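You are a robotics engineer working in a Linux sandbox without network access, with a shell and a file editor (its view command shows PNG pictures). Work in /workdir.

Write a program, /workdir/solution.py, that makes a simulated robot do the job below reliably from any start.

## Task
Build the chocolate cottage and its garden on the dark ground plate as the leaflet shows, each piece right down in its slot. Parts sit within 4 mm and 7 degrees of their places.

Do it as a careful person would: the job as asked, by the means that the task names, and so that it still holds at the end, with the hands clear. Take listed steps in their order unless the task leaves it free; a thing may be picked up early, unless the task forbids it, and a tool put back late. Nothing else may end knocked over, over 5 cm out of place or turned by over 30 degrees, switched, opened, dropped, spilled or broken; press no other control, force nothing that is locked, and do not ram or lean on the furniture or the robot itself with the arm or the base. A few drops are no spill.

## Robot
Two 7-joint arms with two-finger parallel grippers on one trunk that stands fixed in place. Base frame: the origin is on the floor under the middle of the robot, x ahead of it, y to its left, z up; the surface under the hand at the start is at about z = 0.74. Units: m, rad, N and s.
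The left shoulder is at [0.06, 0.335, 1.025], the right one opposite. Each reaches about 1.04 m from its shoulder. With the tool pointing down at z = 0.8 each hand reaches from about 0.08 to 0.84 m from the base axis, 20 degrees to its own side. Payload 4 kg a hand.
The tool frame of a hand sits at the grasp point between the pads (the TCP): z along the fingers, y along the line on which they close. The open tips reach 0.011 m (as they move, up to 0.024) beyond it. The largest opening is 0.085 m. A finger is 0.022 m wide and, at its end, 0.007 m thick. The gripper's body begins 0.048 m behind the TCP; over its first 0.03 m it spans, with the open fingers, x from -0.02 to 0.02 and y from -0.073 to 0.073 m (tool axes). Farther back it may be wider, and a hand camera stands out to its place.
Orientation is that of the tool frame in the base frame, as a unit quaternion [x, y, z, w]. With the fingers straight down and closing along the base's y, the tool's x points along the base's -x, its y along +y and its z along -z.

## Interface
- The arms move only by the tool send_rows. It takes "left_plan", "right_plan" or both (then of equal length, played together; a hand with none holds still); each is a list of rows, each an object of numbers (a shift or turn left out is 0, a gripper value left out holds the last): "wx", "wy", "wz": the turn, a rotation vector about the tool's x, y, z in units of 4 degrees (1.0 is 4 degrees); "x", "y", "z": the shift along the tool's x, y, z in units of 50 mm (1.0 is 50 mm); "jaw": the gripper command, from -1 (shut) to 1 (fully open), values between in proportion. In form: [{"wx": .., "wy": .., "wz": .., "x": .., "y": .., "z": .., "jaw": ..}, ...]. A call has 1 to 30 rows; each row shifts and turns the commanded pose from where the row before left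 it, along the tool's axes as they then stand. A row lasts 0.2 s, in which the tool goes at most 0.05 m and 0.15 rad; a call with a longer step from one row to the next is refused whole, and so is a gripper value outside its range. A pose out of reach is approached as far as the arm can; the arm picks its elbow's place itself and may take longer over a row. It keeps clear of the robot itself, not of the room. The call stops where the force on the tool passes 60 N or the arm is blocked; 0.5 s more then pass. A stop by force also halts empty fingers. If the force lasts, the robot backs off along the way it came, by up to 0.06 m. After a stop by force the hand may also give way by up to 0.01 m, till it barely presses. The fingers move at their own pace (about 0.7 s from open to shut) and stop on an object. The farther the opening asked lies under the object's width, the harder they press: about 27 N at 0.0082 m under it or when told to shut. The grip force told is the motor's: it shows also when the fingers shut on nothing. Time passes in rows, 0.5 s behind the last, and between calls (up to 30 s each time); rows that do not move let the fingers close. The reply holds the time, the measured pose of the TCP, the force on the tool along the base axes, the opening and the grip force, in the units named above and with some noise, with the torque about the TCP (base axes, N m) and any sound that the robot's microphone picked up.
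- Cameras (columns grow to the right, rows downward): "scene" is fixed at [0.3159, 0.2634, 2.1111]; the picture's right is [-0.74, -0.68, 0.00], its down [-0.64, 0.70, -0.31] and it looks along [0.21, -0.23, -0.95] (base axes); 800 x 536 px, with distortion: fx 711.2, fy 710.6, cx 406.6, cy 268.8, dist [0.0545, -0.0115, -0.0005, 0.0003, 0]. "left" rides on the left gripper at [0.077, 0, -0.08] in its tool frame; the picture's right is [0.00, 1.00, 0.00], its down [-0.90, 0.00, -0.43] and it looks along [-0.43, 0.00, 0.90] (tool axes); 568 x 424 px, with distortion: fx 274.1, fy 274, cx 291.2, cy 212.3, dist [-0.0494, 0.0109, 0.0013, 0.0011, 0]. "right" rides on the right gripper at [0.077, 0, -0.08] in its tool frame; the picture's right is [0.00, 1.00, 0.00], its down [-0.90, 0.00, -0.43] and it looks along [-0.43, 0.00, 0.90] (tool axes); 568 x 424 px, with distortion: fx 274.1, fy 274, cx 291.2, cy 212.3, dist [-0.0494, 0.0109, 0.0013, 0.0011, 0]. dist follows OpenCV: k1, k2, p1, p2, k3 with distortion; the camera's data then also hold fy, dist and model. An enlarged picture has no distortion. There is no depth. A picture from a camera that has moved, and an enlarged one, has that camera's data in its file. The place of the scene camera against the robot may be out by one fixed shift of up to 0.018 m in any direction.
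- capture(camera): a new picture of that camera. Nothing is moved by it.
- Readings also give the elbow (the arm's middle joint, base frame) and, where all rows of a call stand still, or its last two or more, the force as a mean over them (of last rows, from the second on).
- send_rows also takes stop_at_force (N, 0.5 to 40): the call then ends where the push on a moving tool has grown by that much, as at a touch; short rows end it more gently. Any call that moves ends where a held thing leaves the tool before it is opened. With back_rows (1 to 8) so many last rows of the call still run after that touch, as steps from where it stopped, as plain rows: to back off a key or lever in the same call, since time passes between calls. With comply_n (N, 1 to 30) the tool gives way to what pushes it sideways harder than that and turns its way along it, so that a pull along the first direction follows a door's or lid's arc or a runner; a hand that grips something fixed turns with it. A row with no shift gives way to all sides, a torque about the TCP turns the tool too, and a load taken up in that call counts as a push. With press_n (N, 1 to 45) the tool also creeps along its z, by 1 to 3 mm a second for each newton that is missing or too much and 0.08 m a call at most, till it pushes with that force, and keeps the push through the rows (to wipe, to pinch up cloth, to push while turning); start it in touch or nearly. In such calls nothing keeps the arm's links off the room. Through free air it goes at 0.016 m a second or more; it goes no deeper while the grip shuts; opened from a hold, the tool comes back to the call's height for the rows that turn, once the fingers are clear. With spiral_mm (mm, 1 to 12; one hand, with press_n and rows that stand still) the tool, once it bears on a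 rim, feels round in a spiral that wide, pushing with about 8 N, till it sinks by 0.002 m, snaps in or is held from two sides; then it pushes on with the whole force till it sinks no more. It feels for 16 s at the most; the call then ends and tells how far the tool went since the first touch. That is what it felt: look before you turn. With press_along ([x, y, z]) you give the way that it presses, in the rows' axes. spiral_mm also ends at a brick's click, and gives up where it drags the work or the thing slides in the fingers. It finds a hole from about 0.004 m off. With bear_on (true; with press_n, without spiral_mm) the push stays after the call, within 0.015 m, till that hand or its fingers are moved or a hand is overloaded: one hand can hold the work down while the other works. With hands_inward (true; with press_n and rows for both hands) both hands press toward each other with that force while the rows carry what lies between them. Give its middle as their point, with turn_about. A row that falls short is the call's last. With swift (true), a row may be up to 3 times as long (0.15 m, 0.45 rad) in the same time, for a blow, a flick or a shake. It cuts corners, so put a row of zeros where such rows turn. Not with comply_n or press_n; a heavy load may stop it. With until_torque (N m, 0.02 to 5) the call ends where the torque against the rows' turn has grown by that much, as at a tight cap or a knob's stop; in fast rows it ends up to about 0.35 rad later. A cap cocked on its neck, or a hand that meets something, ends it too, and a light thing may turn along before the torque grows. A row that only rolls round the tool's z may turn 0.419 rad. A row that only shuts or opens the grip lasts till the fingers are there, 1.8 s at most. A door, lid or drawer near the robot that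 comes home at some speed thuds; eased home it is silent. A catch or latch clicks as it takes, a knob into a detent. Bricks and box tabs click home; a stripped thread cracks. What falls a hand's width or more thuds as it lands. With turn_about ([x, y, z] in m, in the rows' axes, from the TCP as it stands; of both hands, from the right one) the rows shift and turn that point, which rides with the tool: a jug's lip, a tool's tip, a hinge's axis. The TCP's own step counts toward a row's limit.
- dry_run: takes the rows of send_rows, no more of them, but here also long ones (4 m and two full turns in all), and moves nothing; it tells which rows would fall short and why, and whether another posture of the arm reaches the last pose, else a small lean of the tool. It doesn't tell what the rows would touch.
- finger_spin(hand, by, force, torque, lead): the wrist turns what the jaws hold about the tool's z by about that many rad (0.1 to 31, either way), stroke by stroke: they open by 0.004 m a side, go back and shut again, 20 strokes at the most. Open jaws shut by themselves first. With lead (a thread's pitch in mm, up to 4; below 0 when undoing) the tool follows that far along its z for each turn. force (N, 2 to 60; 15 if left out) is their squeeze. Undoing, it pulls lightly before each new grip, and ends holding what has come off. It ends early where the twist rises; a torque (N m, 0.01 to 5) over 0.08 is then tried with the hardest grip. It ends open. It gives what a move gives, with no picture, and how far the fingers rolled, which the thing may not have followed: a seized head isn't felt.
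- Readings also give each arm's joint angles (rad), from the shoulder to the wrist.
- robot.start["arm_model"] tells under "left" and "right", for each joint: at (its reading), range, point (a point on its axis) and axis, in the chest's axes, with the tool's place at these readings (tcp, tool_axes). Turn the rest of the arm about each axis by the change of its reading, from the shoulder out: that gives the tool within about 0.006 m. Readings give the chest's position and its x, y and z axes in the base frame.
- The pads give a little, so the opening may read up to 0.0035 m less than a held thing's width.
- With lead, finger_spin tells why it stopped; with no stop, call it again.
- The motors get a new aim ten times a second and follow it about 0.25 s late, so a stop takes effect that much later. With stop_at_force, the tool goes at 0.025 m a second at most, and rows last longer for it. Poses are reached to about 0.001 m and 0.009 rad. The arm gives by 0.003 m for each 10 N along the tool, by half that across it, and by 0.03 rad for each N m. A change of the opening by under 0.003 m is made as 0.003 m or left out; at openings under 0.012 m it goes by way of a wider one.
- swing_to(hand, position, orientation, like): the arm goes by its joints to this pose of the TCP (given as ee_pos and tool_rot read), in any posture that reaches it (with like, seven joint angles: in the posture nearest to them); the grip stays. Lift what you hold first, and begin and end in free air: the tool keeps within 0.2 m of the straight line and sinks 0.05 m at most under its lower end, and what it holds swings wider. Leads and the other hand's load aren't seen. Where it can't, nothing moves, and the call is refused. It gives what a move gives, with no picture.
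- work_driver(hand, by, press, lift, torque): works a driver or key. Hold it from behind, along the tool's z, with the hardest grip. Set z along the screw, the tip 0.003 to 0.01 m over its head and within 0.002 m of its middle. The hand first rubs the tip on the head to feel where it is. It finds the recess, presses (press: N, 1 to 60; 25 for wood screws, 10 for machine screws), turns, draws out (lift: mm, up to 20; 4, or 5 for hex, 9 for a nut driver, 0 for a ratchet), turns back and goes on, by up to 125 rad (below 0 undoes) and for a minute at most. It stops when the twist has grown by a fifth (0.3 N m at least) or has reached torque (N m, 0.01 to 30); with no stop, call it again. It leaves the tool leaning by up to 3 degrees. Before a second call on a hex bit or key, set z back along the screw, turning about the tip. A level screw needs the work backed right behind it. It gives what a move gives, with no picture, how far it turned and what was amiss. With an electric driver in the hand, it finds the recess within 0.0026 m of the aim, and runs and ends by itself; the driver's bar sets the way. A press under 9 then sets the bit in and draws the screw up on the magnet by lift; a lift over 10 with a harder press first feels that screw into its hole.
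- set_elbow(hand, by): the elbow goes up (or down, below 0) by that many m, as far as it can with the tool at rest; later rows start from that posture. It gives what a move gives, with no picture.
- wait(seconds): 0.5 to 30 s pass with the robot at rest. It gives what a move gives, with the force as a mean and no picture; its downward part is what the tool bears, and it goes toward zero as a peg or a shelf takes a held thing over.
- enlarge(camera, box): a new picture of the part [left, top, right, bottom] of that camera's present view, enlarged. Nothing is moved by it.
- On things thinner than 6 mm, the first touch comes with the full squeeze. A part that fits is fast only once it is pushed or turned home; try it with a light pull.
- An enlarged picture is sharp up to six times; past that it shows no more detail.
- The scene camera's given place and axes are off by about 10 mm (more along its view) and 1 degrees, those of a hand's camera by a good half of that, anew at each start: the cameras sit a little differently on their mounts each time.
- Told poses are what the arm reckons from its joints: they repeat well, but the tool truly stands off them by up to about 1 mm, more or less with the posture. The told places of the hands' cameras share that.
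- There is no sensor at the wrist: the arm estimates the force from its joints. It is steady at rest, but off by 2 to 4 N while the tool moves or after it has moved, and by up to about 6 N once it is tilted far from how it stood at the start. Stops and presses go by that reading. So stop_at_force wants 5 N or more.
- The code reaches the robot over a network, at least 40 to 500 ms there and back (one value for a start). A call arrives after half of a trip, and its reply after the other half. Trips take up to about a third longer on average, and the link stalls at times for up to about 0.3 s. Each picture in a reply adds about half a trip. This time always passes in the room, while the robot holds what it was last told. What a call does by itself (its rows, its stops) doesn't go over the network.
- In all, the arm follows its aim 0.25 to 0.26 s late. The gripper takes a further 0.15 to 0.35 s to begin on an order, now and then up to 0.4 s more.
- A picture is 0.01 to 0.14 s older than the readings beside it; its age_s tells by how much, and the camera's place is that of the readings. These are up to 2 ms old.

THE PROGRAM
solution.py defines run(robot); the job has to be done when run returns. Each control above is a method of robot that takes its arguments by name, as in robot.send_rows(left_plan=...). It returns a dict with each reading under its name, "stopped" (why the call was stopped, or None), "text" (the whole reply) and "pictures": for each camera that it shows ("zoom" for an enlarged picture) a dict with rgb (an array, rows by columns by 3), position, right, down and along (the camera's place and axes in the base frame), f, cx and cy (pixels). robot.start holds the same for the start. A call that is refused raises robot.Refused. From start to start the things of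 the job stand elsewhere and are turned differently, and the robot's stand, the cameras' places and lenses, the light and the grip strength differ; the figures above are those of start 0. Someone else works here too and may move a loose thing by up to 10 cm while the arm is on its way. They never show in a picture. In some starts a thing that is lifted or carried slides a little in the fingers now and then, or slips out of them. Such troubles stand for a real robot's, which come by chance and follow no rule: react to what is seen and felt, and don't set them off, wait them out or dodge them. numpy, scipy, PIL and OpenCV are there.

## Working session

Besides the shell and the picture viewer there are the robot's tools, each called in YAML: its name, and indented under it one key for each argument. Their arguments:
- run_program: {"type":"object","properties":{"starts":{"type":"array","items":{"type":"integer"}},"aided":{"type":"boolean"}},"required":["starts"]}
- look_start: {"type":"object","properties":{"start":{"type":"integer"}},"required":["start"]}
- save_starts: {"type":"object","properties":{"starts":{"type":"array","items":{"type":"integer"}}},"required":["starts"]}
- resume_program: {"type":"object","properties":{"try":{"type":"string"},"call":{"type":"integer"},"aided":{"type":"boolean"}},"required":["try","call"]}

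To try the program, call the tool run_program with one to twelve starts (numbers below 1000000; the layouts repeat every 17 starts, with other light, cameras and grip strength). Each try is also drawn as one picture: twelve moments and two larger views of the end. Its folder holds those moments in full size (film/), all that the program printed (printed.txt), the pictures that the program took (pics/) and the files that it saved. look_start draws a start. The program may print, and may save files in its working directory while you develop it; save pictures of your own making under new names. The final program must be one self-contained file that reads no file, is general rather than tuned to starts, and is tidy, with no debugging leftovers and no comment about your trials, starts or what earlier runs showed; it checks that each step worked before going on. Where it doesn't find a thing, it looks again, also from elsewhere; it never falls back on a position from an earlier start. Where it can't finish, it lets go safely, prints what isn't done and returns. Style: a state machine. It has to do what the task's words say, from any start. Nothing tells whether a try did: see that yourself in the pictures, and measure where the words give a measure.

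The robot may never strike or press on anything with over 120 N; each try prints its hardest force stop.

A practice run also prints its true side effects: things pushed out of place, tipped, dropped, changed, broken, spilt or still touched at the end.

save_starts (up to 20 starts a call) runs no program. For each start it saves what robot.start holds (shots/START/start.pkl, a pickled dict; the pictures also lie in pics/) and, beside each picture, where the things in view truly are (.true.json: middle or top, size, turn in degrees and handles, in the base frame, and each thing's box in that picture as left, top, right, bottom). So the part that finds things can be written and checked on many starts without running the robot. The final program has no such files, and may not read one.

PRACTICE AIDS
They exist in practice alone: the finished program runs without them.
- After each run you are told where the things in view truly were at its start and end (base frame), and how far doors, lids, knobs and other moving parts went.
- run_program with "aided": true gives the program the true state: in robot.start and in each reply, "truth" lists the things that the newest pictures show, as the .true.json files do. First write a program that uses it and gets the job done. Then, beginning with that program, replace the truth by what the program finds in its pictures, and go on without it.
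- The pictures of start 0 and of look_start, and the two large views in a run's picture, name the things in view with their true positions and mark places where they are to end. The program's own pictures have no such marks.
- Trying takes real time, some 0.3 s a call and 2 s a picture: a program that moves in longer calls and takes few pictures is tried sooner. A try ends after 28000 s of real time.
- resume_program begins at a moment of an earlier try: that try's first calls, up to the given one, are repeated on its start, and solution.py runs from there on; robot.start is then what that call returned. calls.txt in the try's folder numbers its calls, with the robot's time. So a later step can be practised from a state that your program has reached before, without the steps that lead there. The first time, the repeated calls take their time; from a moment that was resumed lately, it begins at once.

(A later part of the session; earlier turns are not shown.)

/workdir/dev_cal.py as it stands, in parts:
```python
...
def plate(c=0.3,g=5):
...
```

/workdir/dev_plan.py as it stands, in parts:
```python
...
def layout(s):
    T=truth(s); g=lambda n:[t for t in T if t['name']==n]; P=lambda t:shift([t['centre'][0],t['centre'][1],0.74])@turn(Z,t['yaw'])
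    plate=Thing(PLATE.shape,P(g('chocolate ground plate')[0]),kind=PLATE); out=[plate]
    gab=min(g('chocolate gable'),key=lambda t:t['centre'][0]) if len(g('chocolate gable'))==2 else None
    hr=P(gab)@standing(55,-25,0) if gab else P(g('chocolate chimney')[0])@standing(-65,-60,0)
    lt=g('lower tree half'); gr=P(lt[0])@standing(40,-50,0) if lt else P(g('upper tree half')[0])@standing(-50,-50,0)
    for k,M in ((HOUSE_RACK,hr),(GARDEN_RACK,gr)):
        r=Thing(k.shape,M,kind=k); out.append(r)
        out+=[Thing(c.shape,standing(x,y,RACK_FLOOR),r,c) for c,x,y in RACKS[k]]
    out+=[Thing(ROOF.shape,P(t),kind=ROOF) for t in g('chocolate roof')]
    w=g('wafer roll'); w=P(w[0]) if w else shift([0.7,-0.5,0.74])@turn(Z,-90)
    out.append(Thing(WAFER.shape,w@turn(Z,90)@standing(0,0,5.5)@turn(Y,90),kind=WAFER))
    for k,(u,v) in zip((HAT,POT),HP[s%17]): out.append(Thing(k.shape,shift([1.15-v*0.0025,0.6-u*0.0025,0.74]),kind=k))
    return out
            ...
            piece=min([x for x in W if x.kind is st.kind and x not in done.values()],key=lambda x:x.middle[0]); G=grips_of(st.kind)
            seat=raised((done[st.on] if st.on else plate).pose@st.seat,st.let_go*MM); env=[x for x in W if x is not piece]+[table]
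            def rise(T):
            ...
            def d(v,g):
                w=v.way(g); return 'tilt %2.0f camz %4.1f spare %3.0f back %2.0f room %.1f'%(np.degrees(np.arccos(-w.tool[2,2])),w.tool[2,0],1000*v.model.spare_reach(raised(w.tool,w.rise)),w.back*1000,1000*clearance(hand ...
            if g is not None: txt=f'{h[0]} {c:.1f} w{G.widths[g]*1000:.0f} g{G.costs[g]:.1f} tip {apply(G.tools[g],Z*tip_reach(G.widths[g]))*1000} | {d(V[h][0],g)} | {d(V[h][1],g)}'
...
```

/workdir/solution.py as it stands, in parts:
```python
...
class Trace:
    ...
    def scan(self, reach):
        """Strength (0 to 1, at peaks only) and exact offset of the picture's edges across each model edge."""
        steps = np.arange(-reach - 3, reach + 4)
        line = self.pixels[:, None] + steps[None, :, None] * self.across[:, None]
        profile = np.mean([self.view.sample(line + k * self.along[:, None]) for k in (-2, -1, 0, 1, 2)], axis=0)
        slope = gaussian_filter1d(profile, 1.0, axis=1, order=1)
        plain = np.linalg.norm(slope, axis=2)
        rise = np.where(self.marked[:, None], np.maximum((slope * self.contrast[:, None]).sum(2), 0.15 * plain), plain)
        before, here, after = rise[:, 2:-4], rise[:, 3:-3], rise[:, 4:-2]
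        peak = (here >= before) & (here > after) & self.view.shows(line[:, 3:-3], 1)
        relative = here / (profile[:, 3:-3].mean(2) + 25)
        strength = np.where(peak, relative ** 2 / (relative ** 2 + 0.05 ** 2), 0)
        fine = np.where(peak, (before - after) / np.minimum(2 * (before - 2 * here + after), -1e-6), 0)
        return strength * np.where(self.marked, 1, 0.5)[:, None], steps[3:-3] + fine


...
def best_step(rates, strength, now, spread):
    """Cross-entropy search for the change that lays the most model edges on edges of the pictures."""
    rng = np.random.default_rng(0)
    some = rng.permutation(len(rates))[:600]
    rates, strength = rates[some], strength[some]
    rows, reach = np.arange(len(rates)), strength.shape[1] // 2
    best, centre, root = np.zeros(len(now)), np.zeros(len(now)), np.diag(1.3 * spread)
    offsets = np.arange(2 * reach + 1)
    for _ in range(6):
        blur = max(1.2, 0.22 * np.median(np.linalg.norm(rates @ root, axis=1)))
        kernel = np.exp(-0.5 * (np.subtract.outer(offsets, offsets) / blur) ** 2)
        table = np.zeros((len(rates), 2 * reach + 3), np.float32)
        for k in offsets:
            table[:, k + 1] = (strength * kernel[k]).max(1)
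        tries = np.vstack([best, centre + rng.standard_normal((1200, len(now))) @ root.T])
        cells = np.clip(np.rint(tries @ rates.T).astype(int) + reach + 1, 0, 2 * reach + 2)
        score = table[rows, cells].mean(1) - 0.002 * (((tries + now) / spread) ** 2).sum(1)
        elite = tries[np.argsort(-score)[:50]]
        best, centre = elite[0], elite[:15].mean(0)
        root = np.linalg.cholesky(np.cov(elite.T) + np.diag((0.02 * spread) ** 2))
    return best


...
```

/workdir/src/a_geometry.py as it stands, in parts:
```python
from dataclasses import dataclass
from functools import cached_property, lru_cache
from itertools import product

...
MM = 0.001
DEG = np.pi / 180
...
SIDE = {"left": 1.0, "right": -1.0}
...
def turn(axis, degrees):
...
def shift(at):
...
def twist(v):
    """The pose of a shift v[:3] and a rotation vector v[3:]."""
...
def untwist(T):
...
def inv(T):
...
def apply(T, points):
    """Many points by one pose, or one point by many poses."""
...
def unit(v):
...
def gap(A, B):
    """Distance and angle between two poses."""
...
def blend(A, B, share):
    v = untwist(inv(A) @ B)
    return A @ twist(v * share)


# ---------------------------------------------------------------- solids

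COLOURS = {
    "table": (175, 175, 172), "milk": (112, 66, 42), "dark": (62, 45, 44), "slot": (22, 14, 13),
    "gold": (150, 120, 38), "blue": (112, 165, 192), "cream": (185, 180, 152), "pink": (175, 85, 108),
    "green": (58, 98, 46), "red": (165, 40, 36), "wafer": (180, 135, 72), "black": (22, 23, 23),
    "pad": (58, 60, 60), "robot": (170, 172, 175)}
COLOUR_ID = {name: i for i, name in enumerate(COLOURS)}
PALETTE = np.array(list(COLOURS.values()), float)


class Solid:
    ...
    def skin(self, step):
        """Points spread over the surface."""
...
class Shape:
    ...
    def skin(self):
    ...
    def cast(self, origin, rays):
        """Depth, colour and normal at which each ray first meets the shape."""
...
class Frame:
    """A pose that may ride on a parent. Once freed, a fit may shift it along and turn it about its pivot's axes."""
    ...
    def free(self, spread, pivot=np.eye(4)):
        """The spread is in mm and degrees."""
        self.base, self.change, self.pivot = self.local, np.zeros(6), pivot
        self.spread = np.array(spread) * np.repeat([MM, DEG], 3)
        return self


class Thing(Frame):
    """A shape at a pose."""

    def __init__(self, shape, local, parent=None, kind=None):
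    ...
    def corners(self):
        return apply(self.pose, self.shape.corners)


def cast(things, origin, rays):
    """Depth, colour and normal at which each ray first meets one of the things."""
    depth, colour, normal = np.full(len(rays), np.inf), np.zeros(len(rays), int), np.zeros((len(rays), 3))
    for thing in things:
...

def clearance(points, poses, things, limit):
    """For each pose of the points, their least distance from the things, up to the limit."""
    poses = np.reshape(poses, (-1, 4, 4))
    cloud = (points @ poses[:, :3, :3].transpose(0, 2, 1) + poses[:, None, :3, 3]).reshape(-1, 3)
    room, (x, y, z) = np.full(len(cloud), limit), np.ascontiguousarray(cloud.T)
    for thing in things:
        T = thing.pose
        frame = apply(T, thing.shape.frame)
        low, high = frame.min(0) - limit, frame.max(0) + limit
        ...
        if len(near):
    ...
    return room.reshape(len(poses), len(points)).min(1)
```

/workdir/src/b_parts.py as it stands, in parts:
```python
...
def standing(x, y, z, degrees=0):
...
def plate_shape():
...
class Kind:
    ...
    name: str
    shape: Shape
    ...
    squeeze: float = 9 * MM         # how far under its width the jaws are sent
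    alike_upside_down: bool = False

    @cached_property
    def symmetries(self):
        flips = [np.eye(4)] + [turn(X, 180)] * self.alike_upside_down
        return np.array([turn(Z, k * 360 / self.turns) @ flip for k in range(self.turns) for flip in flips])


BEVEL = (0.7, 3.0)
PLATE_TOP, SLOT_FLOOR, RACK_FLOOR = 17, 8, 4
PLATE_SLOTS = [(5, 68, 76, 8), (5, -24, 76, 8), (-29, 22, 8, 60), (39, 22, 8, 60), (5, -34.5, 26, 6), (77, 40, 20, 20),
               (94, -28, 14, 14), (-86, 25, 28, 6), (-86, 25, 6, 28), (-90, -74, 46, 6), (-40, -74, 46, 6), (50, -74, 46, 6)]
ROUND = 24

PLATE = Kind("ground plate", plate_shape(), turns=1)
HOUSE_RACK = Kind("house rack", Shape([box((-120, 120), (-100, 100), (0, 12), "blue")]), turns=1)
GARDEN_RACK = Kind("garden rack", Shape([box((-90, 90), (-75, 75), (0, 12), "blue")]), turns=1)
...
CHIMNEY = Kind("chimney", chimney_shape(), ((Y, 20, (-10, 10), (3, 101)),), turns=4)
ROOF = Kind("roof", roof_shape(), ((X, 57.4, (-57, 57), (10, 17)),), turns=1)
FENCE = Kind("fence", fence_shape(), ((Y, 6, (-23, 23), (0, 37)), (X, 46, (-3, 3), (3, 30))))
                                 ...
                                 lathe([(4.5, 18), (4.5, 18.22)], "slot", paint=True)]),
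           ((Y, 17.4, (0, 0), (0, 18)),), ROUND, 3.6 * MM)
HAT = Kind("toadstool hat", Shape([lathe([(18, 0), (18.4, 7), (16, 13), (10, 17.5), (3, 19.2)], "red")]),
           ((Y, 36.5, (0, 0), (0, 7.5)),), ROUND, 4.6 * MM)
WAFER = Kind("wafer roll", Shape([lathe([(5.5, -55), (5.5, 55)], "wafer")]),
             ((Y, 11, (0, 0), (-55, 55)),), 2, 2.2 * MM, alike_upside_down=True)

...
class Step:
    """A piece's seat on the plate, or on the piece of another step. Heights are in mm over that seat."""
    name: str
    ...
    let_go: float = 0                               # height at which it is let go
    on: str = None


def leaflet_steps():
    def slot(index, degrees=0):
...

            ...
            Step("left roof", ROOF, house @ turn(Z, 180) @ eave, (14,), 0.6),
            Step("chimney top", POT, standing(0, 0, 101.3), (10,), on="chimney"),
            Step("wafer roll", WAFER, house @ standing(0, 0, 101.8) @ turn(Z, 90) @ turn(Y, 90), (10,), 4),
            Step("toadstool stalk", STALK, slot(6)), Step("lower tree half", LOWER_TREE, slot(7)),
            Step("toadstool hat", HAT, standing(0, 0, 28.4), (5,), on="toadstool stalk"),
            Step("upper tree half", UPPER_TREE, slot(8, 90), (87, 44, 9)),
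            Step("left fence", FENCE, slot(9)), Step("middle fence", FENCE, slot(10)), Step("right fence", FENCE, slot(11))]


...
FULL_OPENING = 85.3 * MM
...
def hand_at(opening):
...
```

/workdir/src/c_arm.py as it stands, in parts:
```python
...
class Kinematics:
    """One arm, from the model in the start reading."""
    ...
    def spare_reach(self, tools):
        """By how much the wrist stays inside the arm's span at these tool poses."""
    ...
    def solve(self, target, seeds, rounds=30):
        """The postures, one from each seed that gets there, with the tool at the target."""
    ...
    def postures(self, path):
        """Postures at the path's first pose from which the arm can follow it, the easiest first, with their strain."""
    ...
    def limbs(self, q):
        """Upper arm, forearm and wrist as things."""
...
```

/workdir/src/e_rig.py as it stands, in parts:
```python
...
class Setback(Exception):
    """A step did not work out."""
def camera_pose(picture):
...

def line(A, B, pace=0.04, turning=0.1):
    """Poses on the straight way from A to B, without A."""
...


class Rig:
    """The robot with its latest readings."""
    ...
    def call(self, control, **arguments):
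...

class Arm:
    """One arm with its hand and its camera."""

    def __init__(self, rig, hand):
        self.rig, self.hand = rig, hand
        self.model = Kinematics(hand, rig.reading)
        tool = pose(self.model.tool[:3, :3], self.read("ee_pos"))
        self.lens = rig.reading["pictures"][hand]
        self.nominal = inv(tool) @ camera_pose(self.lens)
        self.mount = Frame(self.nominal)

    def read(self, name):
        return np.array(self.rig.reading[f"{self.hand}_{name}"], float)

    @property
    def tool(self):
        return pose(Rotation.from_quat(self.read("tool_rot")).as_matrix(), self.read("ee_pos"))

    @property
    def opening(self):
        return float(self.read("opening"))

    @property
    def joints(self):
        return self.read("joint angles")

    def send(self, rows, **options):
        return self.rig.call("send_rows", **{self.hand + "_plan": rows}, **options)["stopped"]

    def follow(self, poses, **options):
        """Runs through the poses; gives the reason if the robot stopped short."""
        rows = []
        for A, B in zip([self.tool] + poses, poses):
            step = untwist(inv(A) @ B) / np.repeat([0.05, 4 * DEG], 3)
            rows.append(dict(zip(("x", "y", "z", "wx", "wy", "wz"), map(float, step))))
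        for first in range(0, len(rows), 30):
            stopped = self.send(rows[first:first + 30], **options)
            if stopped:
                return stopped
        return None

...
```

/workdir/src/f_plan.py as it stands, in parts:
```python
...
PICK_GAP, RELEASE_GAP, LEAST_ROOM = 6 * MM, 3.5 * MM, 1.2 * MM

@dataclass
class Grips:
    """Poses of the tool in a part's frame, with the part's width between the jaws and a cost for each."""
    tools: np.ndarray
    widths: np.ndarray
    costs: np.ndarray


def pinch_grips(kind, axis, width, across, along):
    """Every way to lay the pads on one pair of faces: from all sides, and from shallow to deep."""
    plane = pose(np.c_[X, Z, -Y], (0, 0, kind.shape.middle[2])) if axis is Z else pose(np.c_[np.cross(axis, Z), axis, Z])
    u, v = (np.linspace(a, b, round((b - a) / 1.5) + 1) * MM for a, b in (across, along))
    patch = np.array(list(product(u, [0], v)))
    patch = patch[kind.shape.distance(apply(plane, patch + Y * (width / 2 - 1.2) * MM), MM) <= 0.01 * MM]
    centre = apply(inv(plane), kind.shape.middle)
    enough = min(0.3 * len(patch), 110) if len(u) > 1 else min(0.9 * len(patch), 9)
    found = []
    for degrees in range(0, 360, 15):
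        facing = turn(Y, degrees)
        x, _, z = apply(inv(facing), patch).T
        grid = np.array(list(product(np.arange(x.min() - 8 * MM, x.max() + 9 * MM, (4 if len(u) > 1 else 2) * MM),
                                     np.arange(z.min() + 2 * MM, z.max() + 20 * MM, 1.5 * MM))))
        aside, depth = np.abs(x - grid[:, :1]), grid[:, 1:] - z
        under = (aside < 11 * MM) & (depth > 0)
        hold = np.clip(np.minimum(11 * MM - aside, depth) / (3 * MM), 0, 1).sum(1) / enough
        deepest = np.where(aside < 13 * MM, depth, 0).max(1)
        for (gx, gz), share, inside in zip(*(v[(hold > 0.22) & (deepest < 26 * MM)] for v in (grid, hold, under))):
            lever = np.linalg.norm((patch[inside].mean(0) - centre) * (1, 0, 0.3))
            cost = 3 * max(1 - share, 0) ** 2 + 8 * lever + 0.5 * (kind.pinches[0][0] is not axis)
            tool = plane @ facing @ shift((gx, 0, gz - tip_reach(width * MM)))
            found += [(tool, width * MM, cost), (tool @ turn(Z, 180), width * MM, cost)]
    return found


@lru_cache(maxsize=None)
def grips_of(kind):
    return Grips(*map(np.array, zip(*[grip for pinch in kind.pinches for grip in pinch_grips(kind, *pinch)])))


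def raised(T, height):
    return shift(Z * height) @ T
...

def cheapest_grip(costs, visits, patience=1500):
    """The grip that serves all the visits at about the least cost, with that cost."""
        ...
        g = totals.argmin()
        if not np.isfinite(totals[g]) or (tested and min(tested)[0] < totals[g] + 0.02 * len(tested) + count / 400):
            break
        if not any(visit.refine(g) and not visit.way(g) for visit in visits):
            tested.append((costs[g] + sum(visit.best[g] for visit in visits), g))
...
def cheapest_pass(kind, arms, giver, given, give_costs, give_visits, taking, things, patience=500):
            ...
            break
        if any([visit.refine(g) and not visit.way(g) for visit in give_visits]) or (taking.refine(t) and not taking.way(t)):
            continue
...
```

```bash
cd /workdir && python3 - <<'E'
import re
p='src/a_geometry.py'; s=open(p).read()
s=s.replace("from dataclasses import dataclass\n","from dataclasses import dataclass\nfrom enum import Enum, auto\n")
a=s.index("def clearance(points")
s=s[:a]+'''def distances(cloud, things, limit):
    """For each point its distance from the things, up to the limit."""
    room, (x, y, z) = np.full(len(cloud), limit), np.ascontiguousarray(cloud.T)
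    for thing in things:
        T = thing.pose
        frame = apply(T, thing.shape.frame)
        low, high = frame.min(0) - limit, frame.max(0) + limit
        near = np.nonzero((z < high[2]) & (z > low[2]) & (y < high[1]) & (y > low[1]) & (x < high[0]) & (x > low[0]))[0]
        if len(near):
            room[near] = np.minimum(room[near], thing.shape.distance(apply(inv(T), cloud[near]), limit))
    return room


def swept(points, poses):
    """The points at each of the poses."""
    poses = np.reshape(poses, (-1, 4, 4))
    return points @ poses[:, :3, :3].transpose(0, 2, 1) + poses[:, None, :3, 3]


def clearance(points, poses, things, limit):
    """For each pose of the points, their least distance from the things, up to the limit."""
    cloud = swept(points, poses)
    return distances(cloud.reshape(-1, 3), things, limit).reshape(cloud.shape[:2]).min(1)
'''
s=s.replace('''    return A @ twist(v * share)
''','''    return A @ twist(v * share)


def line(A, B, pace=0.04, turning=0.1):
    """Poses on the straight way from A to B, without A."""
    distance, angle = gap(A, B)
    count = int(max(distance / pace, angle / turning)) + 1
    return [blend(A, B, (k + 1) / count) for k in range(count)]


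def raised(T, height):
    return shift(Z * height) @ T
''')
s=s.replace('''        return self


class Thing(Frame):''','''        return self


class Thing(Frame):''')
s=s.replace('''        """The spread is in mm and degrees."""
        self.base, self.change, self.pivot = self.local, np.zeros(6), pivot
        self.spread = np.array(spread) * np.repeat([MM, DEG], 3)
        return self
''','''        self.base, self.change, self.pivot = self.local, np.zeros(6), pivot
        return self.allow(spread)

    def allow(self, spread):
        """How far it may be from where it was freed, in mm and degrees."""
        self.spread = np.maximum(spread, 0.001) * np.repeat([MM, DEG], 3)
        return self
''')
s=s.replace('''        return apply(self.pose, self.shape.corners)
''','''        return apply(self.pose, self.shape.corners)

    def loosen(self, spread):
        """Frees it along and about the base's axes through its middle."""
        return self.free(spread, inv(self.pose) @ shift(self.middle))
''')
open(p,'w').write(s)

p='src/b_parts.py'; s=open(p).read()
s=s.replace('''    alike_upside_down: bool = False
''','''    rests: tuple = (0, 90)          # turns about x in which it can stand or lie, the usual one first
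    alike_upside_down: bool = False
''')
s=s.replace('''for k in range(self.turns) for flip in flips])
''','''for k in range(self.turns) for flip in flips])

    def nearest(self, T, like):
        """Of the poses that look the same as T, the one turned least from the other pose."""
        alike = T @ self.symmetries
        return alike[np.einsum("kij,ij->k", alike[:, :3, :3], like[:3, :3]).argmax()]
''')
s=s.replace('plate_shape(), turns=1)','plate_shape(), turns=1, rests=(0,))').replace('"blue")]), turns=1)','"blue")]), turns=1, rests=(0,))')
s=s.replace("(10, 17)),), turns=1)","(10, 17)),), turns=1, rests=(0, 180))")
s=s.replace("ROUND, 3.6 * MM)","ROUND, 3.6 * MM, (0, 90, 180))").replace("ROUND, 4.6 * MM)","ROUND, 4.6 * MM, (0, 180))")
s=s.replace("((Y, 11, (0, 0), (-55, 55)),), 2, 2.2 * MM, alike_upside_down=True)","((X, 11, (0, 0), (-55, 55)),), 2, 2.2 * MM, (90,), alike_upside_down=True)")
s=s.replace("""on the plate, or on the piece of another step. Heights""","on the plate. Heights").replace("    on: str = None\n","")
s=s.replace('''standing(0, 0, 101.3), (10,), on="chimney")''','slot(5) @ standing(0, 0, 101.3), (10,))')
s=s.replace('''standing(0, 0, 28.4), (5,), on="toadstool stalk")''','slot(6) @ standing(0, 0, 28.4), (5,))')
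s=s.replace("standing(0, 0, 101.8) @ turn(Z, 90) @ turn(Y, 90)","standing(0, 0, 101.8) @ turn(X, 90)")
s=s.replace('Step("left fence", FENCE, slot(9)), Step("middle fence", FENCE, slot(10))','Step("middle fence", FENCE, slot(10)), Step("left fence", FENCE, slot(9))')
open(p,'w').write(s)
E
cat > src/d_vision.py <<'E'


# ---------------------------------------------------------------- fitting models to the edges in pictures

class Sight:
    """A pinhole camera on its mount at a station of the tool, with the things that it may show."""

    def __init__(self, f, centre, size, station, mount, things):
        self.f, self.centre, self.size = float(f), np.array(centre, float), np.array(size)
        self.station, self.mount, self.things = station, mount, things

    @property
    def pose(self):
        return self.station.local @ self.mount.local

    def project(self, points):
        local = apply(inv(self.pose), points)
        return self.f * local[..., :2] / np.maximum(local[..., 2:], 1e-3) + self.centre, local[..., 2]

    def rays(self, pixels):
        flat = (np.atleast_2d(pixels) - self.centre) / self.f
        return unit(np.c_[flat, np.ones(len(flat))]) @ self.pose[:3, :3].T

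    def shows(self, pixels, margin=3):
        return ((pixels >= margin) & (pixels < self.size - 1 - margin)).all(-1)


class View(Sight):
    """A sight with its picture, freed of distortion."""

    def __init__(self, picture, station, mount, things):
        self.rgb = np.asarray(picture["rgb"], np.float32)[..., :3]
        super().__init__(picture["f"], (picture["cx"], picture["cy"]), self.rgb.shape[1::-1], station, mount, things)
        if picture.get("dist") is not None:
            lens = np.array([[self.f, 0, self.centre[0]], [0, picture["fy"], self.centre[1]], [0, 0, 1]])
            plain = lens.copy()
            plain[1, 1] = self.f
            self.rgb = cv2.undistort(self.rgb, lens, np.asarray(picture["dist"], float), None, plain)

    def sample(self, pixels):
        pixels = pixels.astype(np.float32)
        return cv2.remap(self.rgb, pixels[..., 0], pixels[..., 1], cv2.INTER_LINEAR, borderMode=cv2.BORDER_REPLICATE)


def outline_points(sight, thing, spacing=7):
    """Points along the thing's outlines and creases that face the camera, with their directions in the picture."""
    T = thing.pose
    a, b, n1, n2 = thing.shape.edges.transpose(1, 0, 2)
    to_eye = apply(inv(T), sight.pose[:3, 3]) - a
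    front1, front2 = (n1 * to_eye).sum(1) > 0, (n2 * to_eye).sum(1) > 0
    chosen = (front1 != front2) | (front1 & ((n1 * n2).sum(1) < 0.6))
    a, b = apply(T, a[chosen]), apply(T, b[chosen])
    (pa, da), (pb, db) = sight.project(a), sight.project(b)
    length = np.where(np.minimum(da, db) > 0.02, np.linalg.norm(pb - pa, axis=1), 0)
    counts = np.where(length > 2.5, np.clip(length // spacing, 1, 150), 0).astype(int)
    edge = np.repeat(np.arange(len(a)), counts)
    share = (np.arange(len(edge)) - np.repeat(np.cumsum(counts) - counts, counts) + 0.5) / counts[edge]
    points, along = a[edge] + (b - a)[edge] * share[:, None], unit(pb - pa)[edge]
    inside = sight.shows(sight.project(points)[0], 4)
    return points[inside], along[inside]


class Trace:
    """The edges of some things that a sight should show, and what its picture shows across each of them."""

    def __init__(self, sight, traced):
        self.sight, self.traced, eye = sight, traced, sight.pose[:3, 3]
        outlines = [outline_points(sight, thing) for thing in traced]
        points, along = (np.vstack(v) for v in zip(*outlines))
        owner = np.repeat(np.arange(len(traced)), [len(p) for p, _ in outlines])
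        pixels, across = sight.project(points)[0], along[:, ::-1] * [-1, 1]
        rays = sight.rays(np.vstack([pixels, pixels - 1.5 * across, pixels + 1.5 * across]))
        things = traced + [thing for thing in sight.things if thing not in traced]
        depth, colour, normal = [np.split(v, 3) for v in cast(things, eye, rays)]
        seen = depth[0] > np.linalg.norm(points - eye, axis=1) - 0.25 * MM
        contrast = PALETTE[colour[2]] - PALETTE[colour[1]]
        jump = np.abs(np.minimum(depth[1], 9) - np.minimum(depth[2], 9)) > 6 * MM
        keep = seen & (contrast.any(1) | jump | ((normal[1] * normal[2]).sum(1) < 0.6))
        self.points, self.owner, self.pixels, self.along, self.across, self.contrast = (
            v[keep] for v in (points, owner, pixels, along, across, contrast))
        self.marked = self.contrast.any(1)
        self.per_mm = sight.f * MM / sight.project(self.points)[1]
        self.noise = np.hypot(0.5, 0.12 * self.per_mm)

    def rates(self, frames):
        """By how many pixels each edge moves across itself for a change of each frame."""
        sight = self.sight
        aside = ((self.pixels - sight.centre) * self.across).sum(1) / sight.f
        pull = (np.c_[self.across, -aside] * (self.per_mm / MM)[:, None]) @ sight.pose[:3, :3].T
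        columns = []
        for frame in frames:
            riding = np.array([frame in thing.chain for thing in self.traced], float)[self.owner]
            T = (sight.pose if frame is sight.mount else frame.pose) @ frame.pivot
            rates = np.c_[pull @ T[:3, :3], np.cross(self.points - T[:3, 3], pull) @ T[:3, :3]]
            columns.append(rates * (riding - (frame in (sight.station, sight.mount)))[:, None])
        return np.hstack(columns)

    def scan(self, reach):
        """Strength (0 to 1, at peaks only) and exact offset of the picture's edges across each model edge."""
        steps = np.arange(-reach - 3, reach + 4)
        ray = self.pixels[:, None] + steps[None, :, None] * self.across[:, None]
        profile = np.mean([self.sight.sample(ray + k * self.along[:, None]) for k in (-2, -1, 0, 1, 2)], axis=0)
        slope = gaussian_filter1d(profile, 1.0, axis=1, order=1)
        plain, expected = np.linalg.norm(slope, axis=2), (slope * unit(self.contrast)[:, None]).sum(2)
        rise = np.where(self.marked[:, None], np.maximum(expected, 0.15 * plain), plain)
        before, here, after = rise[:, 2:-4], rise[:, 3:-3], rise[:, 4:-2]
        peak = (here >= before) & (here > after) & self.sight.shows(ray[:, 3:-3], 1)
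        relative = here / (profile[:, 3:-3].mean(2) + 25)
        strength = np.where(peak, relative ** 2 / (relative ** 2 + 0.05 ** 2), 0)
        fine = np.where(peak, (before - after) / np.minimum(2 * (before - 2 * here + after), -1e-6), 0)
        return strength * np.where(self.marked, 1, 0.5)[:, None], steps[3:-3] + fine


def trace_all(views, traced):
    return [trace for trace in (Trace(view, traced) for view in views) if len(trace.points)]


def best_step(rates, strength, now, spread):
    """Cross-entropy search for the change that lays the most model edges on edges of the pictures."""
    rng = np.random.default_rng(0)
    some = rng.permutation(len(rates))[:600]
    rates, strength = rates[some], strength[some]
    rows, reach = np.arange(len(rates)), strength.shape[1] // 2
    best, centre, root = np.zeros(len(now)), np.zeros(len(now)), np.diag(1.3 * spread)
    offsets = np.arange(2 * reach + 1)
    for _ in range(6):
        blur = max(1.2, 0.22 * np.median(np.linalg.norm(rates @ root, axis=1)))
        kernel = np.exp(-0.5 * (np.subtract.outer(offsets, offsets) / blur) ** 2)
        table = np.zeros((len(rates), 2 * reach + 3), np.float32)
        for k in offsets:
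            table[:, k + 1] = (strength * kernel[k]).max(1)
        tries = np.vstack([best, centre + rng.standard_normal((1200, len(now))) @ root.T])
        cells = np.clip(np.rint(tries @ rates.T).astype(int) + reach + 1, 0, 2 * reach + 2)
        score = table[rows, cells].mean(1) - 0.002 * (((tries + now) / spread) ** 2).sum(1)
        elite = tries[np.argsort(-score)[:50]]
        best, centre = elite[0], elite[:15].mean(0)
        root = np.linalg.cholesky(np.cov(elite.T) + np.diag((0.02 * spread) ** 2))
    return best


def fit(views, frames, traced, searches=1, rounds=2):
    """Changes the freed frames till the traced things lie on the pictures' edges: by wide searches, then finely."""
    spread = np.concatenate([frame.spread for frame in frames])
    for wide in [True] * searches + [False] * rounds:
        traces = trace_all(views, traced)
        if not traces:
            return
        rates, noise = np.vstack([t.rates(frames) for t in traces]), np.concatenate([t.noise for t in traces])
        reach = int(np.clip(3 * np.percentile(np.linalg.norm(rates * spread, axis=1), 90), 8, 80)) if wide else 8
        strength, offset = (np.vstack(v) for v in zip(*[t.scan(reach) for t in traces]))
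        now = np.concatenate([frame.change for frame in frames])
        step = best_step(rates, strength, now, spread) if wide else np.zeros(len(now))
        for slack in (5, 3.5, 2.5, 2, 1.5, 1.5):
            miss = offset - (rates @ step)[:, None]
            belief = strength * np.exp(-0.5 * (miss / (slack * noise)[:, None]) ** 2)
            pick = np.arange(len(rates)), belief.argmax(1)
            weighted = rates.T * (belief[pick] / (3 * noise) ** 2)
            step = np.linalg.solve(weighted @ rates + np.diag(spread ** -2.0), weighted @ offset[pick] - now / spread ** 2)
        for frame, change in zip(frames, step.reshape(-1, 6)):
            frame.change = frame.change + change


def agreement(views, traced):
    """The share of the things' colour edges that the pictures show, and how many there should be."""
    hits = []
    for trace in trace_all(views, traced):
        strength, offset = trace.scan(5)
        close = np.abs(offset) < (1.2 + 0.35 * trace.per_mm)[:, None]
        hits += list(((strength * close).max(1) > 0.3)[trace.marked])
    return (float(np.mean(hits)) if hits else 0.0), len(hits)


def information(sight, thing):
    """How much a sight would tell about the freed thing's pose."""
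    trace = Trace(sight, [thing])
    rates = trace.rates([thing])
    return (rates.T * np.clip(np.linalg.norm(trace.contrast, axis=1) / 70, 0.05, 1) / (3 * trace.noise) ** 2) @ rates
E
cat > src/d_vision2.py <<'E'


# ---------------------------------------------------------------- finding things by their colours

BENCH = np.array([(0.42, -0.72), (1.06, 0.72)])
SHADES = [COLOUR_ID[name] for name in ("dark", "milk", "black", "slot", "pad")]


@lru_cache(maxsize=4)
def colour_classes(view):
    """For each pixel the nearest colour of the palette, judged against the bright grey of the table."""
    rgb = cv2.GaussianBlur(view.rgb, (0, 0), 0.9) + 4
    level = rgb.mean(2)
    grey = (np.ptp(rgb, axis=2) < 0.2 * level) & (level > 0.6 * np.percentile(level, 97))
    white = np.median(rgb[grey], axis=0) if grey.sum() > 200 else np.full(3, np.percentile(level, 97))

    def features(c):
        return np.stack([np.log(c[..., 0] / c[..., 1]), np.log(c[..., 2] / c[..., 1]), np.log(c.mean(-1))], -1)

    seen, known = features(rgb / white), features((PALETTE + 4) / (PALETTE[0] + 4))
    known[[COLOUR_ID[name] for name in ("robot", "slot", "pad")]] = 9
    tolerance = 0.035 + 0.17 * np.hypot(known[:, 0], known[:, 1])
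    spread = np.c_[tolerance, tolerance, np.full(len(known), 0.3)]
    return np.argmin([(((seen - k) / s) ** 2).sum(2) + np.log(s).sum() for k, s in zip(known, spread)], axis=0)


def draw(sight, things, shrink=1):
    """The things' colours as the sight would show them, -1 elsewhere."""
    canvas = np.full(tuple(-(-sight.size[::-1] // shrink)), -1, np.int16)
    to_camera, patches = inv(sight.pose), []
    for thing in things:
        T = thing.pose
        for s in thing.shape.bulk:
            local = apply(to_camera @ T, s.points)
            if local[:, 2].min() > 0.01:
                pixels = (sight.f * local[:, :2] / local[:, 2:] + sight.centre) / shrink
                patches.append((apply(T, s.points)[:, 2].max(), s.colour, np.clip(pixels, -4000, 4000)))
    for _, colour, pixels in sorted(patches, key=lambda patch: patch[0]):
        cv2.fillConvexPoly(canvas, cv2.convexHull(np.rint(pixels * 4).astype(np.int32)), colour, cv2.LINE_8, 2)
    return canvas


def on_level(sight, pixel, z):
    eye, ray = sight.pose[:3, 3], sight.rays(np.array(pixel, float))[0]
    return eye + ray * (z - eye[2]) / min(ray[2], -0.05)


def blobs(view, shape):
    """The picture's colour classes, the pixels that known things may account for, and blobs of the shape's colours."""
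    colours = [s.colour for s in sorted(shape.bulk, key=lambda s: -np.prod(s.high - s.low))]
    colours = colours[:1] + [c for c in colours if c != COLOUR_ID["cream"]]
    classes, shades = colour_classes(view), SHADES * (COLOUR_ID["dark"] in colours)
    classes = np.where(np.isin(classes, shades), COLOUR_ID["dark"], classes)
    known = np.isin(draw(view, view.things), colours + shades + [COLOUR_ID["black"], COLOUR_ID["robot"]])
    known = cv2.dilate(known.astype(np.uint8), np.ones((5, 5), np.uint8)) > 0
    wanted = cv2.morphologyEx((np.isin(classes, colours) & ~known).astype(np.uint8), cv2.MORPH_OPEN, np.ones((2, 2), np.uint8))
    _, labels, stats, _ = cv2.connectedComponentsWithStats(wanted)
    hulls = [cv2.convexHull(cv2.findNonZero((labels == k).astype(np.uint8))) for k in np.argsort(-stats[1:, 4])[:25] + 1]
    return classes, known, [cv2.fillConvexPoly(np.zeros(labels.shape, np.uint8), hull, 1) > 0 for hull in hulls]


def guesses(view, kind, rests, ground):
    """For each blob that the kind may be, the poses that cover it best; the likeliest blob first."""
    shape, found = kind.shape, []
    classes, known, areas = blobs(view, shape)
    shrink = 2 if shape.radius > 0.06 else 1
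    classes, shown = classes[::shrink, ::shrink], ~known[::shrink, ::shrink]

    def centre(mask, z):
        moments = cv2.moments(mask.astype(np.uint8))
        return on_level(view, np.array([moments["m10"], moments["m01"]]) / max(moments["m00"], 1) * shrink, z)

    for area in (area[::shrink, ::shrink] & shown for area in areas):
        spot, covers = centre(area, ground(None)), []
        if area.sum() < 12 or (spot[:2] < BENCH[0]).any() or (spot[:2] > BENCH[1]).any():
            continue
        for rest in rests:
            upright = rest % 180 == 0
            for heading in np.arange(0, 360 / (kind.turns if upright else 1 + kind.alike_upside_down), 15):
                T = turn(Z, heading) @ turn(X, rest)
                T = raised(T, ground(spot) - apply(T, shape.corners)[:, 2].min())
                middle = apply(T, shape.middle)
                target = centre(area, middle[2])
                T = shift(target - middle) @ T
                cover = (draw(view, [Thing(shape, T)], shrink) >= 0) & shown
                if not 0.25 < area.sum() / max(cover.sum(), 1) < 3:
                    break
                T = shift(target - centre(cover, middle[2])) @ T
                drawn = draw(view, [Thing(shape, T)], shrink)
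                cover = (drawn >= 0) & shown
                covers.append((((cover & area).sum() + (cover & (drawn == classes)).sum()) / 2 / (cover | area).sum(), T))
        covers.sort(key=lambda entry: -entry[0])
        if covers and covers[0][0] > 0.35:
            found.append((covers[0][0], [T for share, T in covers[:6] if share > covers[0][0] - 0.12]))
    return [poses for _, poses in sorted(found, key=lambda entry: -entry[0])]
E
python3 - <<'E'
p='/workdir/src/e_rig.py'; s=open(p).read()
a=s.index("def line(A, B"); b=s.index("class Rig:")
s=s[:a]+s[b:]
a=s.index("class Arm:")
s=s[:a]+'''class Arm:
    """One arm with its hand, its camera and what it holds."""

    def __init__(self, rig, hand):
        self.rig, self.hand, self.side = rig, hand, SIDE[hand]
        self.model = Kinematics(hand, rig.reading)
        self.lens = rig.reading["pictures"][hand]
        self.nominal = inv(pose(self.model.tool[:3, :3], self.read("ee_pos"))) @ camera_pose(self.lens)
        self.mount, self.station = Frame(self.nominal), Frame(self.tool)
        self.load, self.asked = None, FULL_OPENING

    def read(self, name):
        return np.array(self.rig.reading[f"{self.hand}_{name}"], float)

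    @property
    def tool(self):
        return pose(Rotation.from_quat(self.read("tool_rot")).as_matrix(), self.read("ee_pos"))

    @property
    def opening(self):
        return float(self.read("opening"))

    @property
    def joints(self):
        return self.read("joint angles")

    @property
    def holds_something(self):
        return self.opening > self.asked + 0.6 * MM

    @property
    def body(self):
        """The hand, the limbs and the load as things."""
        return [Thing(hand_at(self.opening), self.tool)] + self.model.limbs(self.joints) + [self.load] * bool(self.load)

    @property
    def outline(self):
        """Points of the hand and its load, in the tool's frame."""
        hand = hand_at(self.opening)
        load = [apply(self.load.local, self.load.shape.skin[::2])] if self.load else []
        return np.vstack([hand.corners, hand.skin[::4]] + load)

    def stand_at(self, tool):
        self.station = Frame(tool)
        if self.load:
            self.load.parent = self.station

    def move(self, control, **arguments):
        """Gives the reason if the robot stopped short."""
        stopped = self.rig.call(control, **arguments)["stopped"]
        self.stand_at(self.tool)
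        if self.load and not self.holds_something:
            raise Setback(f"the {self.load.kind.name} slipped out of the {self.hand} hand")
        return stopped

    def follow(self, poses, **options):
        rows = []
        for A, B in zip([self.tool] + poses, poses):
            step = untwist(inv(A) @ B) / np.repeat([0.05, 4 * DEG], 3)
            rows.append(dict(zip(("x", "y", "z", "wx", "wy", "wz"), map(float, step))))
        for first in range(0, len(rows), 30):
            stopped = self.move("send_rows", **{self.hand + "_plan": rows[first:first + 30]}, **options)
            if stopped:
                return stopped
        return None

    def go(self, *targets, pace=0.03, **options):
        """Goes straight through the targets, where nothing should be in the way."""
        legs = [line(A, B, pace) for A, B in zip((self.tool,) + targets, targets)]
        stopped = self.follow(sum(legs, []), **options)
        if stopped:
            raise Setback(f"the {self.hand} arm was stopped: {stopped}")

    def settle(self, target, within=0.7 * MM, tries=2):
        for _ in range(tries):
            distance, angle = gap(self.tool, target)
            if distance > within or angle > 0.6 * DEG:
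                self.go(blend(self.tool, target, 0.8), pace=4 * MM)

    def swing(self, target, posture):
        stopped = self.move("swing_to", hand=self.hand, position=target[:3, 3].tolist(), like=posture.tolist(),
                            orientation=Rotation.from_matrix(target[:3, :3]).as_quat().tolist())
        if stopped:
            raise Setback(f"the {self.hand} arm was stopped: {stopped}")

    def set_jaws(self, opening):
        opening = float(np.clip(opening, 0, FULL_OPENING))
        if opening != self.asked:
            self.asked = opening
            self.move("send_rows", **{self.hand + "_plan": [{"jaw": 2 * opening / FULL_OPENING - 1}]})

    def sight(self, tool, things, zoom=1):
        """What the camera would see with the tool at this pose."""
        size, centre = np.array(self.lens["rgb"].shape[1::-1]), np.array([self.lens["cx"], self.lens["cy"]])
        return Sight(zoom * self.lens["f"], zoom * centre, zoom * size, Frame(tool), self.mount, things)

    def view(self, things, around=None):
        """A new picture; given points, it is enlarged as far as it still shows them."""
        sight = self.sight(self.tool, things)
        pixels = np.clip(sight.project(around)[0], 0, sight.size) if around is not None else np.array([(0, 0), sight.size])
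        half = sight.size / 2 * max(0.18, (np.ptp(pixels, axis=0) / sight.size).max())
        if half[0] > 0.43 * sight.size[0]:
            picture = self.rig.call("capture", camera=self.hand)["pictures"][self.hand]
        else:
            middle = np.clip((pixels.min(0) + pixels.max(0)) / 2, half, sight.size - half)
            box_ = np.r_[middle - half, middle + half].round().tolist()
            picture = self.rig.call("enlarge", camera=self.hand, box=box_)["pictures"]["zoom"]
        self.stand_at(camera_pose(picture) @ inv(self.nominal))
        return View(picture, self.station, self.mount, things)
'''
open(p,'w').write(s)

p='/workdir/src/f_plan.py'; s=open(p).read()
a=s.index("def raised(T"); b=s.index("@dataclass\nclass Way")
s=s[:a]+s[b:]
a=s.index("@dataclass\nclass Way"); b=s.index("def cheapest_grip")
s=s[:a]+'''@dataclass
class Way:
    """How a hand visits a part: it hovers above it, and when empty it comes and goes by way of a step back."""
    part: np.ndarray
    grip: np.ndarray
    width: float
    back: float
    rise: float
    posture: np.ndarray

    def tool(self, kind, part):
        """The tool's pose for the part as it now stands."""
        return kind.nearest(part, self.part) @ self.grip


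class Visit:
    """What it costs one arm to take a part at a pose, or leave it there, for each grip; worked out as needed."""

    def __init__(self, arm, kind, grips, part, things, gap_, rise, least=LEAST_ROOM):
        self.model, self.kind, self.grips, self.things = arm.model, kind, grips, things
        self.gap, self.rise, self.least = gap_, rise, least
        self.parts, self.ways = part @ kind.symmetries, {}
        self.tools = tools = self.parts[None] @ grips.tools[:, None]
        spare = np.minimum(self.model.spare_reach(tools), self.model.spare_reach(raised(tools, rise)))
        along = tools[..., :3, 2]
        outward = unit((part[:3, 3] - self.model.shoulder) * (1, 1, 0))
        costs = 0.35 * (np.arccos(np.clip(-along[..., 2], -1, 1)) / (45 * DEG)) ** 2 + 1.5 * np.maximum(-tools[..., 2, 0], 0)
        costs += 2 * np.maximum(1 - spare / 0.06, 0) ** 2 + np.maximum(-along @ outward, 0)
        costs += 0.3 * np.maximum(self.model.side * along[..., 1], 0) + 0.1 * (1 - tools[..., :3, 0] @ outward)
        self.costs = np.where((spare > 0.008 + 3 * least) & (along[..., 2] < 0.05), costs, np.inf)
        self.best = self.costs.min(1)

    def way(self, g):
        return self.ways.get((g, self.costs[g].argmin()))

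    def refine(self, g):
        """Tests the most promising turn of the part for grip g, and rules out all that would fail likewise."""
        s = self.costs[g].argmin()
        if self.way(g) or not np.isfinite(self.costs[g, s]):
            return
        tool, width = self.tools[g, s], self.grips.widths[g]
        untested = np.isfinite(self.costs) & (self.grips.widths == width)[:, None]
        points = np.vstack([hand_at(width + 2 * self.gap).skin, hand_at(width).skin])
        room = distances(apply(tool, points), self.things, 6 * MM)
        if room.min() <= self.least:
            hitting = np.argsort(room)[:(room <= self.least).sum()]
            witnesses = points[hitting[::len(hitting) // 3 + 1]]
            self.costs[untested] += np.where(clearance(witnesses, self.tools[untested], self.things, 6 * MM) > self.least, 0, np.inf)
        else:
            extra, self.ways[g, s] = self._examine(self.parts[s], self.grips.tools[g], width, room.min())
            self.costs[g, s] += extra
            if not np.isfinite(extra):
                self.costs[untested] += np.where(np.abs(self.tools[untested] - tool).max((1, 2)) > 2.5 * MM, 0, np.inf)
        self.best = self.costs.min(1)

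    def _examine(self, part, grip, width, room):
        tool, wide = part @ grip, hand_at(width + 2 * self.gap).skin
        room = min(room, clearance(hand_at(width).skin, [raised(tool, h * MM) for h in (8, 20, 40)], self.things, 6 * MM).min())
        everything = self.things + [Thing(self.kind.shape, part)]
        for back in (0, 0.035) if room > self.least else ():
            off = tool @ shift(-back * Z)
            path = line(tool, off, 0.01) + [raised(off, h * MM) for h in (8, 20, 40, 70)]
            if clearance(wide, path, everything, 3 * MM).min() > min(room - 0.3 * MM, 2 * MM):
                tracks = self.model.postures([raised(tool, self.rise), raised(tool, self.rise / 2), tool])
                if tracks:
                    extra = 1.6 * (1 - room / (6 * MM)) ** 2 + tracks[0][0] + 3 * back
                    return extra, Way(part, grip, width, back, self.rise, tracks[0][1][0])
                break
        return np.inf, None


def serves(visits, g):
    """Whether grip g, once tested, serves each of the visits."""
    for visit in visits:
        visit.refine(g)
        if not visit.way(g):
            return False
    return True


'''+s[b:]
s=s.replace("if not any(visit.refine(g) and not visit.way(g) for visit in visits):","if serves(visits, g):")
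s=s.replace("if any([visit.refine(g) and not visit.way(g) for visit in give_visits]) or (taking.refine(t) and not taking.way(t)):","if not (serves(give_visits, g) and serves([taking], t)):")
s=s.replace("patience=1500","patience=600").replace("0.02 * len(tested) + count / 400","0.02 * len(tested) + count / 300")
open(p,'w').write(s)
p='/workdir/dev_plan.py'; s=open(p).read()
s=s.replace("w@turn(Z,90)@standing(0,0,5.5)@turn(Y,90)","w@standing(0,0,5.5)@turn(X,90)").replace("(done[st.on] if st.on else plate).pose@st.seat","plate.pose@st.seat").replace("w=v.way(g); return","w=v.way(g); T=w.part@w.grip; return").replace("w.tool","T")
open(p,'w').write(s)
E
time python3 dev_plan.py 0 2>&1 | cut -c1-200; grep -h wafer shots/0/pics/*scene.true.json | python3 -c "
import sys,json
for t in json.loads(sys.stdin.read())['things']:
    if 'wafer' in t['name'] or 'roof' in t['name']: print(t)"
```

```text
gable 19700 2.4; side wall 19242 1.7; door 13634 0.3; chimney 10340 0.5; roof 10452 0.3; fence 13328 0.4; lower tree half 14314 0.7; upper tree half 14854 0.8; toadstool stalk 11086 0.2; chimney top 9
0 back gable      0.1/1.1s NO DIRECT
      PASS l 2.1 w8 8 tilt 45 camz  0.7 spare 103 back  0 room 10.0 | tilt 60 camz  0.9 spare  27 back  0 room 10.0 [ 0.6  -0.02  0.87]
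0 front gable     0.0/1.0s l 1.7 w8 g0.1 tip [-5.3  0.  61.1] | tilt 45 camz  0.7 spare  56 back  0 room 10.0 | tilt 45 camz  0.7 spare  41 back  0 room 10.0
0 right wall      0.0/3.0s l 2.0 w8 g0.1 tip [-9.19  0.   51.56] | tilt 30 camz  0.5 spare 216 back  0 room 10.0 | tilt 30 camz  0.5 spare  32 back  0 room 5.6
0 left wall       0.1/1.7s l 1.2 w8 g0.1 tip [-9.19  0.   51.56] | tilt 30 camz  0.5 spare 169 back  0 room 10.0 | tilt 30 camz  0.5 spare  67 back  0 room 5.6
0 chimney         0.1/5.0s l 2.0 w20 g0.1 tip [-0.4   0.   83.11] | tilt 45 camz  0.7 spare  94 back  0 room 10.0 | tilt 45 camz  0.7 spare  61 back  0 room 10.0
0 door            0.0/3.1s l 2.2 w26 g0.6 tip [ 0.   -6.44 15.82] | tilt 15 camz  0.3 spare 264 back  0 room 6.7 | tilt 15 camz  0.3 spare  40 back  0 room 3.1
0 right roof      0.0/0.7s r 1.1 w57 g0.4 tip [ 0.   -6.82  8.19] | tilt 15 camz  0.3 spare  67 back  0 room 7.9 | tilt 42 camz  0.2 spare 147 back 35 room 5.6
0 left roof       0.0/0.3s NO DIRECT
      PASS r 3.7 w57 57 tilt 45 camz  0.7 spare 194 back  0 room 3.9 | tilt 42 camz -0.2 spare  88 back 35 room 2.4 [0.57 0.   0.92]
0 chimney top     0.3/5.1s l 1.5 w17 g0.0 tip [-7.62  0.   12.18] | tilt 45 camz  0.7 spare 200 back  0 room 6.6 | tilt 45 camz  0.7 spare  94 back  0 room 6.2
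0 wafer roll      0.2/2.8s r 2.5 w11 g0.5 tip [  0.    1.1 -34. ] | tilt 15 camz  0.3 spare 147 back  0 room 2.5 | tilt 15 camz  0.3 spare  81 back  0 room 3.6
0 toadstool stalk 0.4/24.5s NO DIRECT
      PASS l inf NONE
0 lower tree half 0.0/1.0s r 1.8 w6 g0.2 tip [-0.53  0.   61.01] | tilt 45 camz  0.7 spare 115 back  0 room 10.0 | tilt 45 camz  0.7 spare  33 back  0 room 4.6
0 toadstool hat   0.2/6.8s l 3.4 w36 g0.3 tip [7.78 0.   8.21] | tilt 45 camz  0.7 spare 191 back  0 room 3.3 | tilt 45 camz  0.7 spare  56 back  0 room 7.0
0 upper tree half 0.0/1.2s r 2.3 w6 g0.7 tip [-13.86   0.    37.  ] | tilt 30 camz  0.5 spare 111 back  0 room 10.0 | tilt 30 camz  0.5 spare  79 back  0 room 2.5
0 middle fence    0.0/3.2s r 1.1 w46 g0.5 tip [ 0.   -6.61 16.53] | tilt 15 camz  0.3 spare 282 back  0 room 8.5 | tilt 15 camz  0.3 spare 102 back  0 room 6.5
0 left fence      0.0/2.0s r 0.7 w6 g0.0 tip [ 0.73  0.   19.98] | tilt 15 camz  0.3 spare 171 back  0 room 9.8 | tilt 15 camz  0.3 spare  57 back  0 room 8.7
0 right fence     0.0/4.0s r 0.4 w6 g0.1 tip [14.07  0.   16.01] | tilt 15 camz  0.3 spare 174 back  0 room 5.8 | tilt 15 camz  0.3 spare 111 back  0 room 4.4
{'name': 'chocolate roof', 'centre': [0.789, -0.274, 0.749], 'size': [0.058, 0.116, 0.018], 'yaw': -93.0, 'tilt': 0, 'foot_top_z': [0.74, 0.758], 'box': [369, 136, 426, 189]}
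{'name': 'chocolate roof', 'centre': [0.832, -0.379, 0.749], 'size': [0.058, 0.116, 0.018], 'yaw': -111.0, 'tilt': 0, 'foot_top_z': [0.74, 0.758], 'box': [392, 92, 440, 146]}
{'name': 'wafer roll', 'centre': [0.726, -0.507, 0.745], 'size': [0.011, 0.011, 0.11], 'yaw': -119.0, 'tilt': 90, 'foot_top_z': [0.739, 0.752], 'box': [479, 91, 502, 136]}
real	1m15.319s
user	1m13.952s
sys	0m1.398s
```

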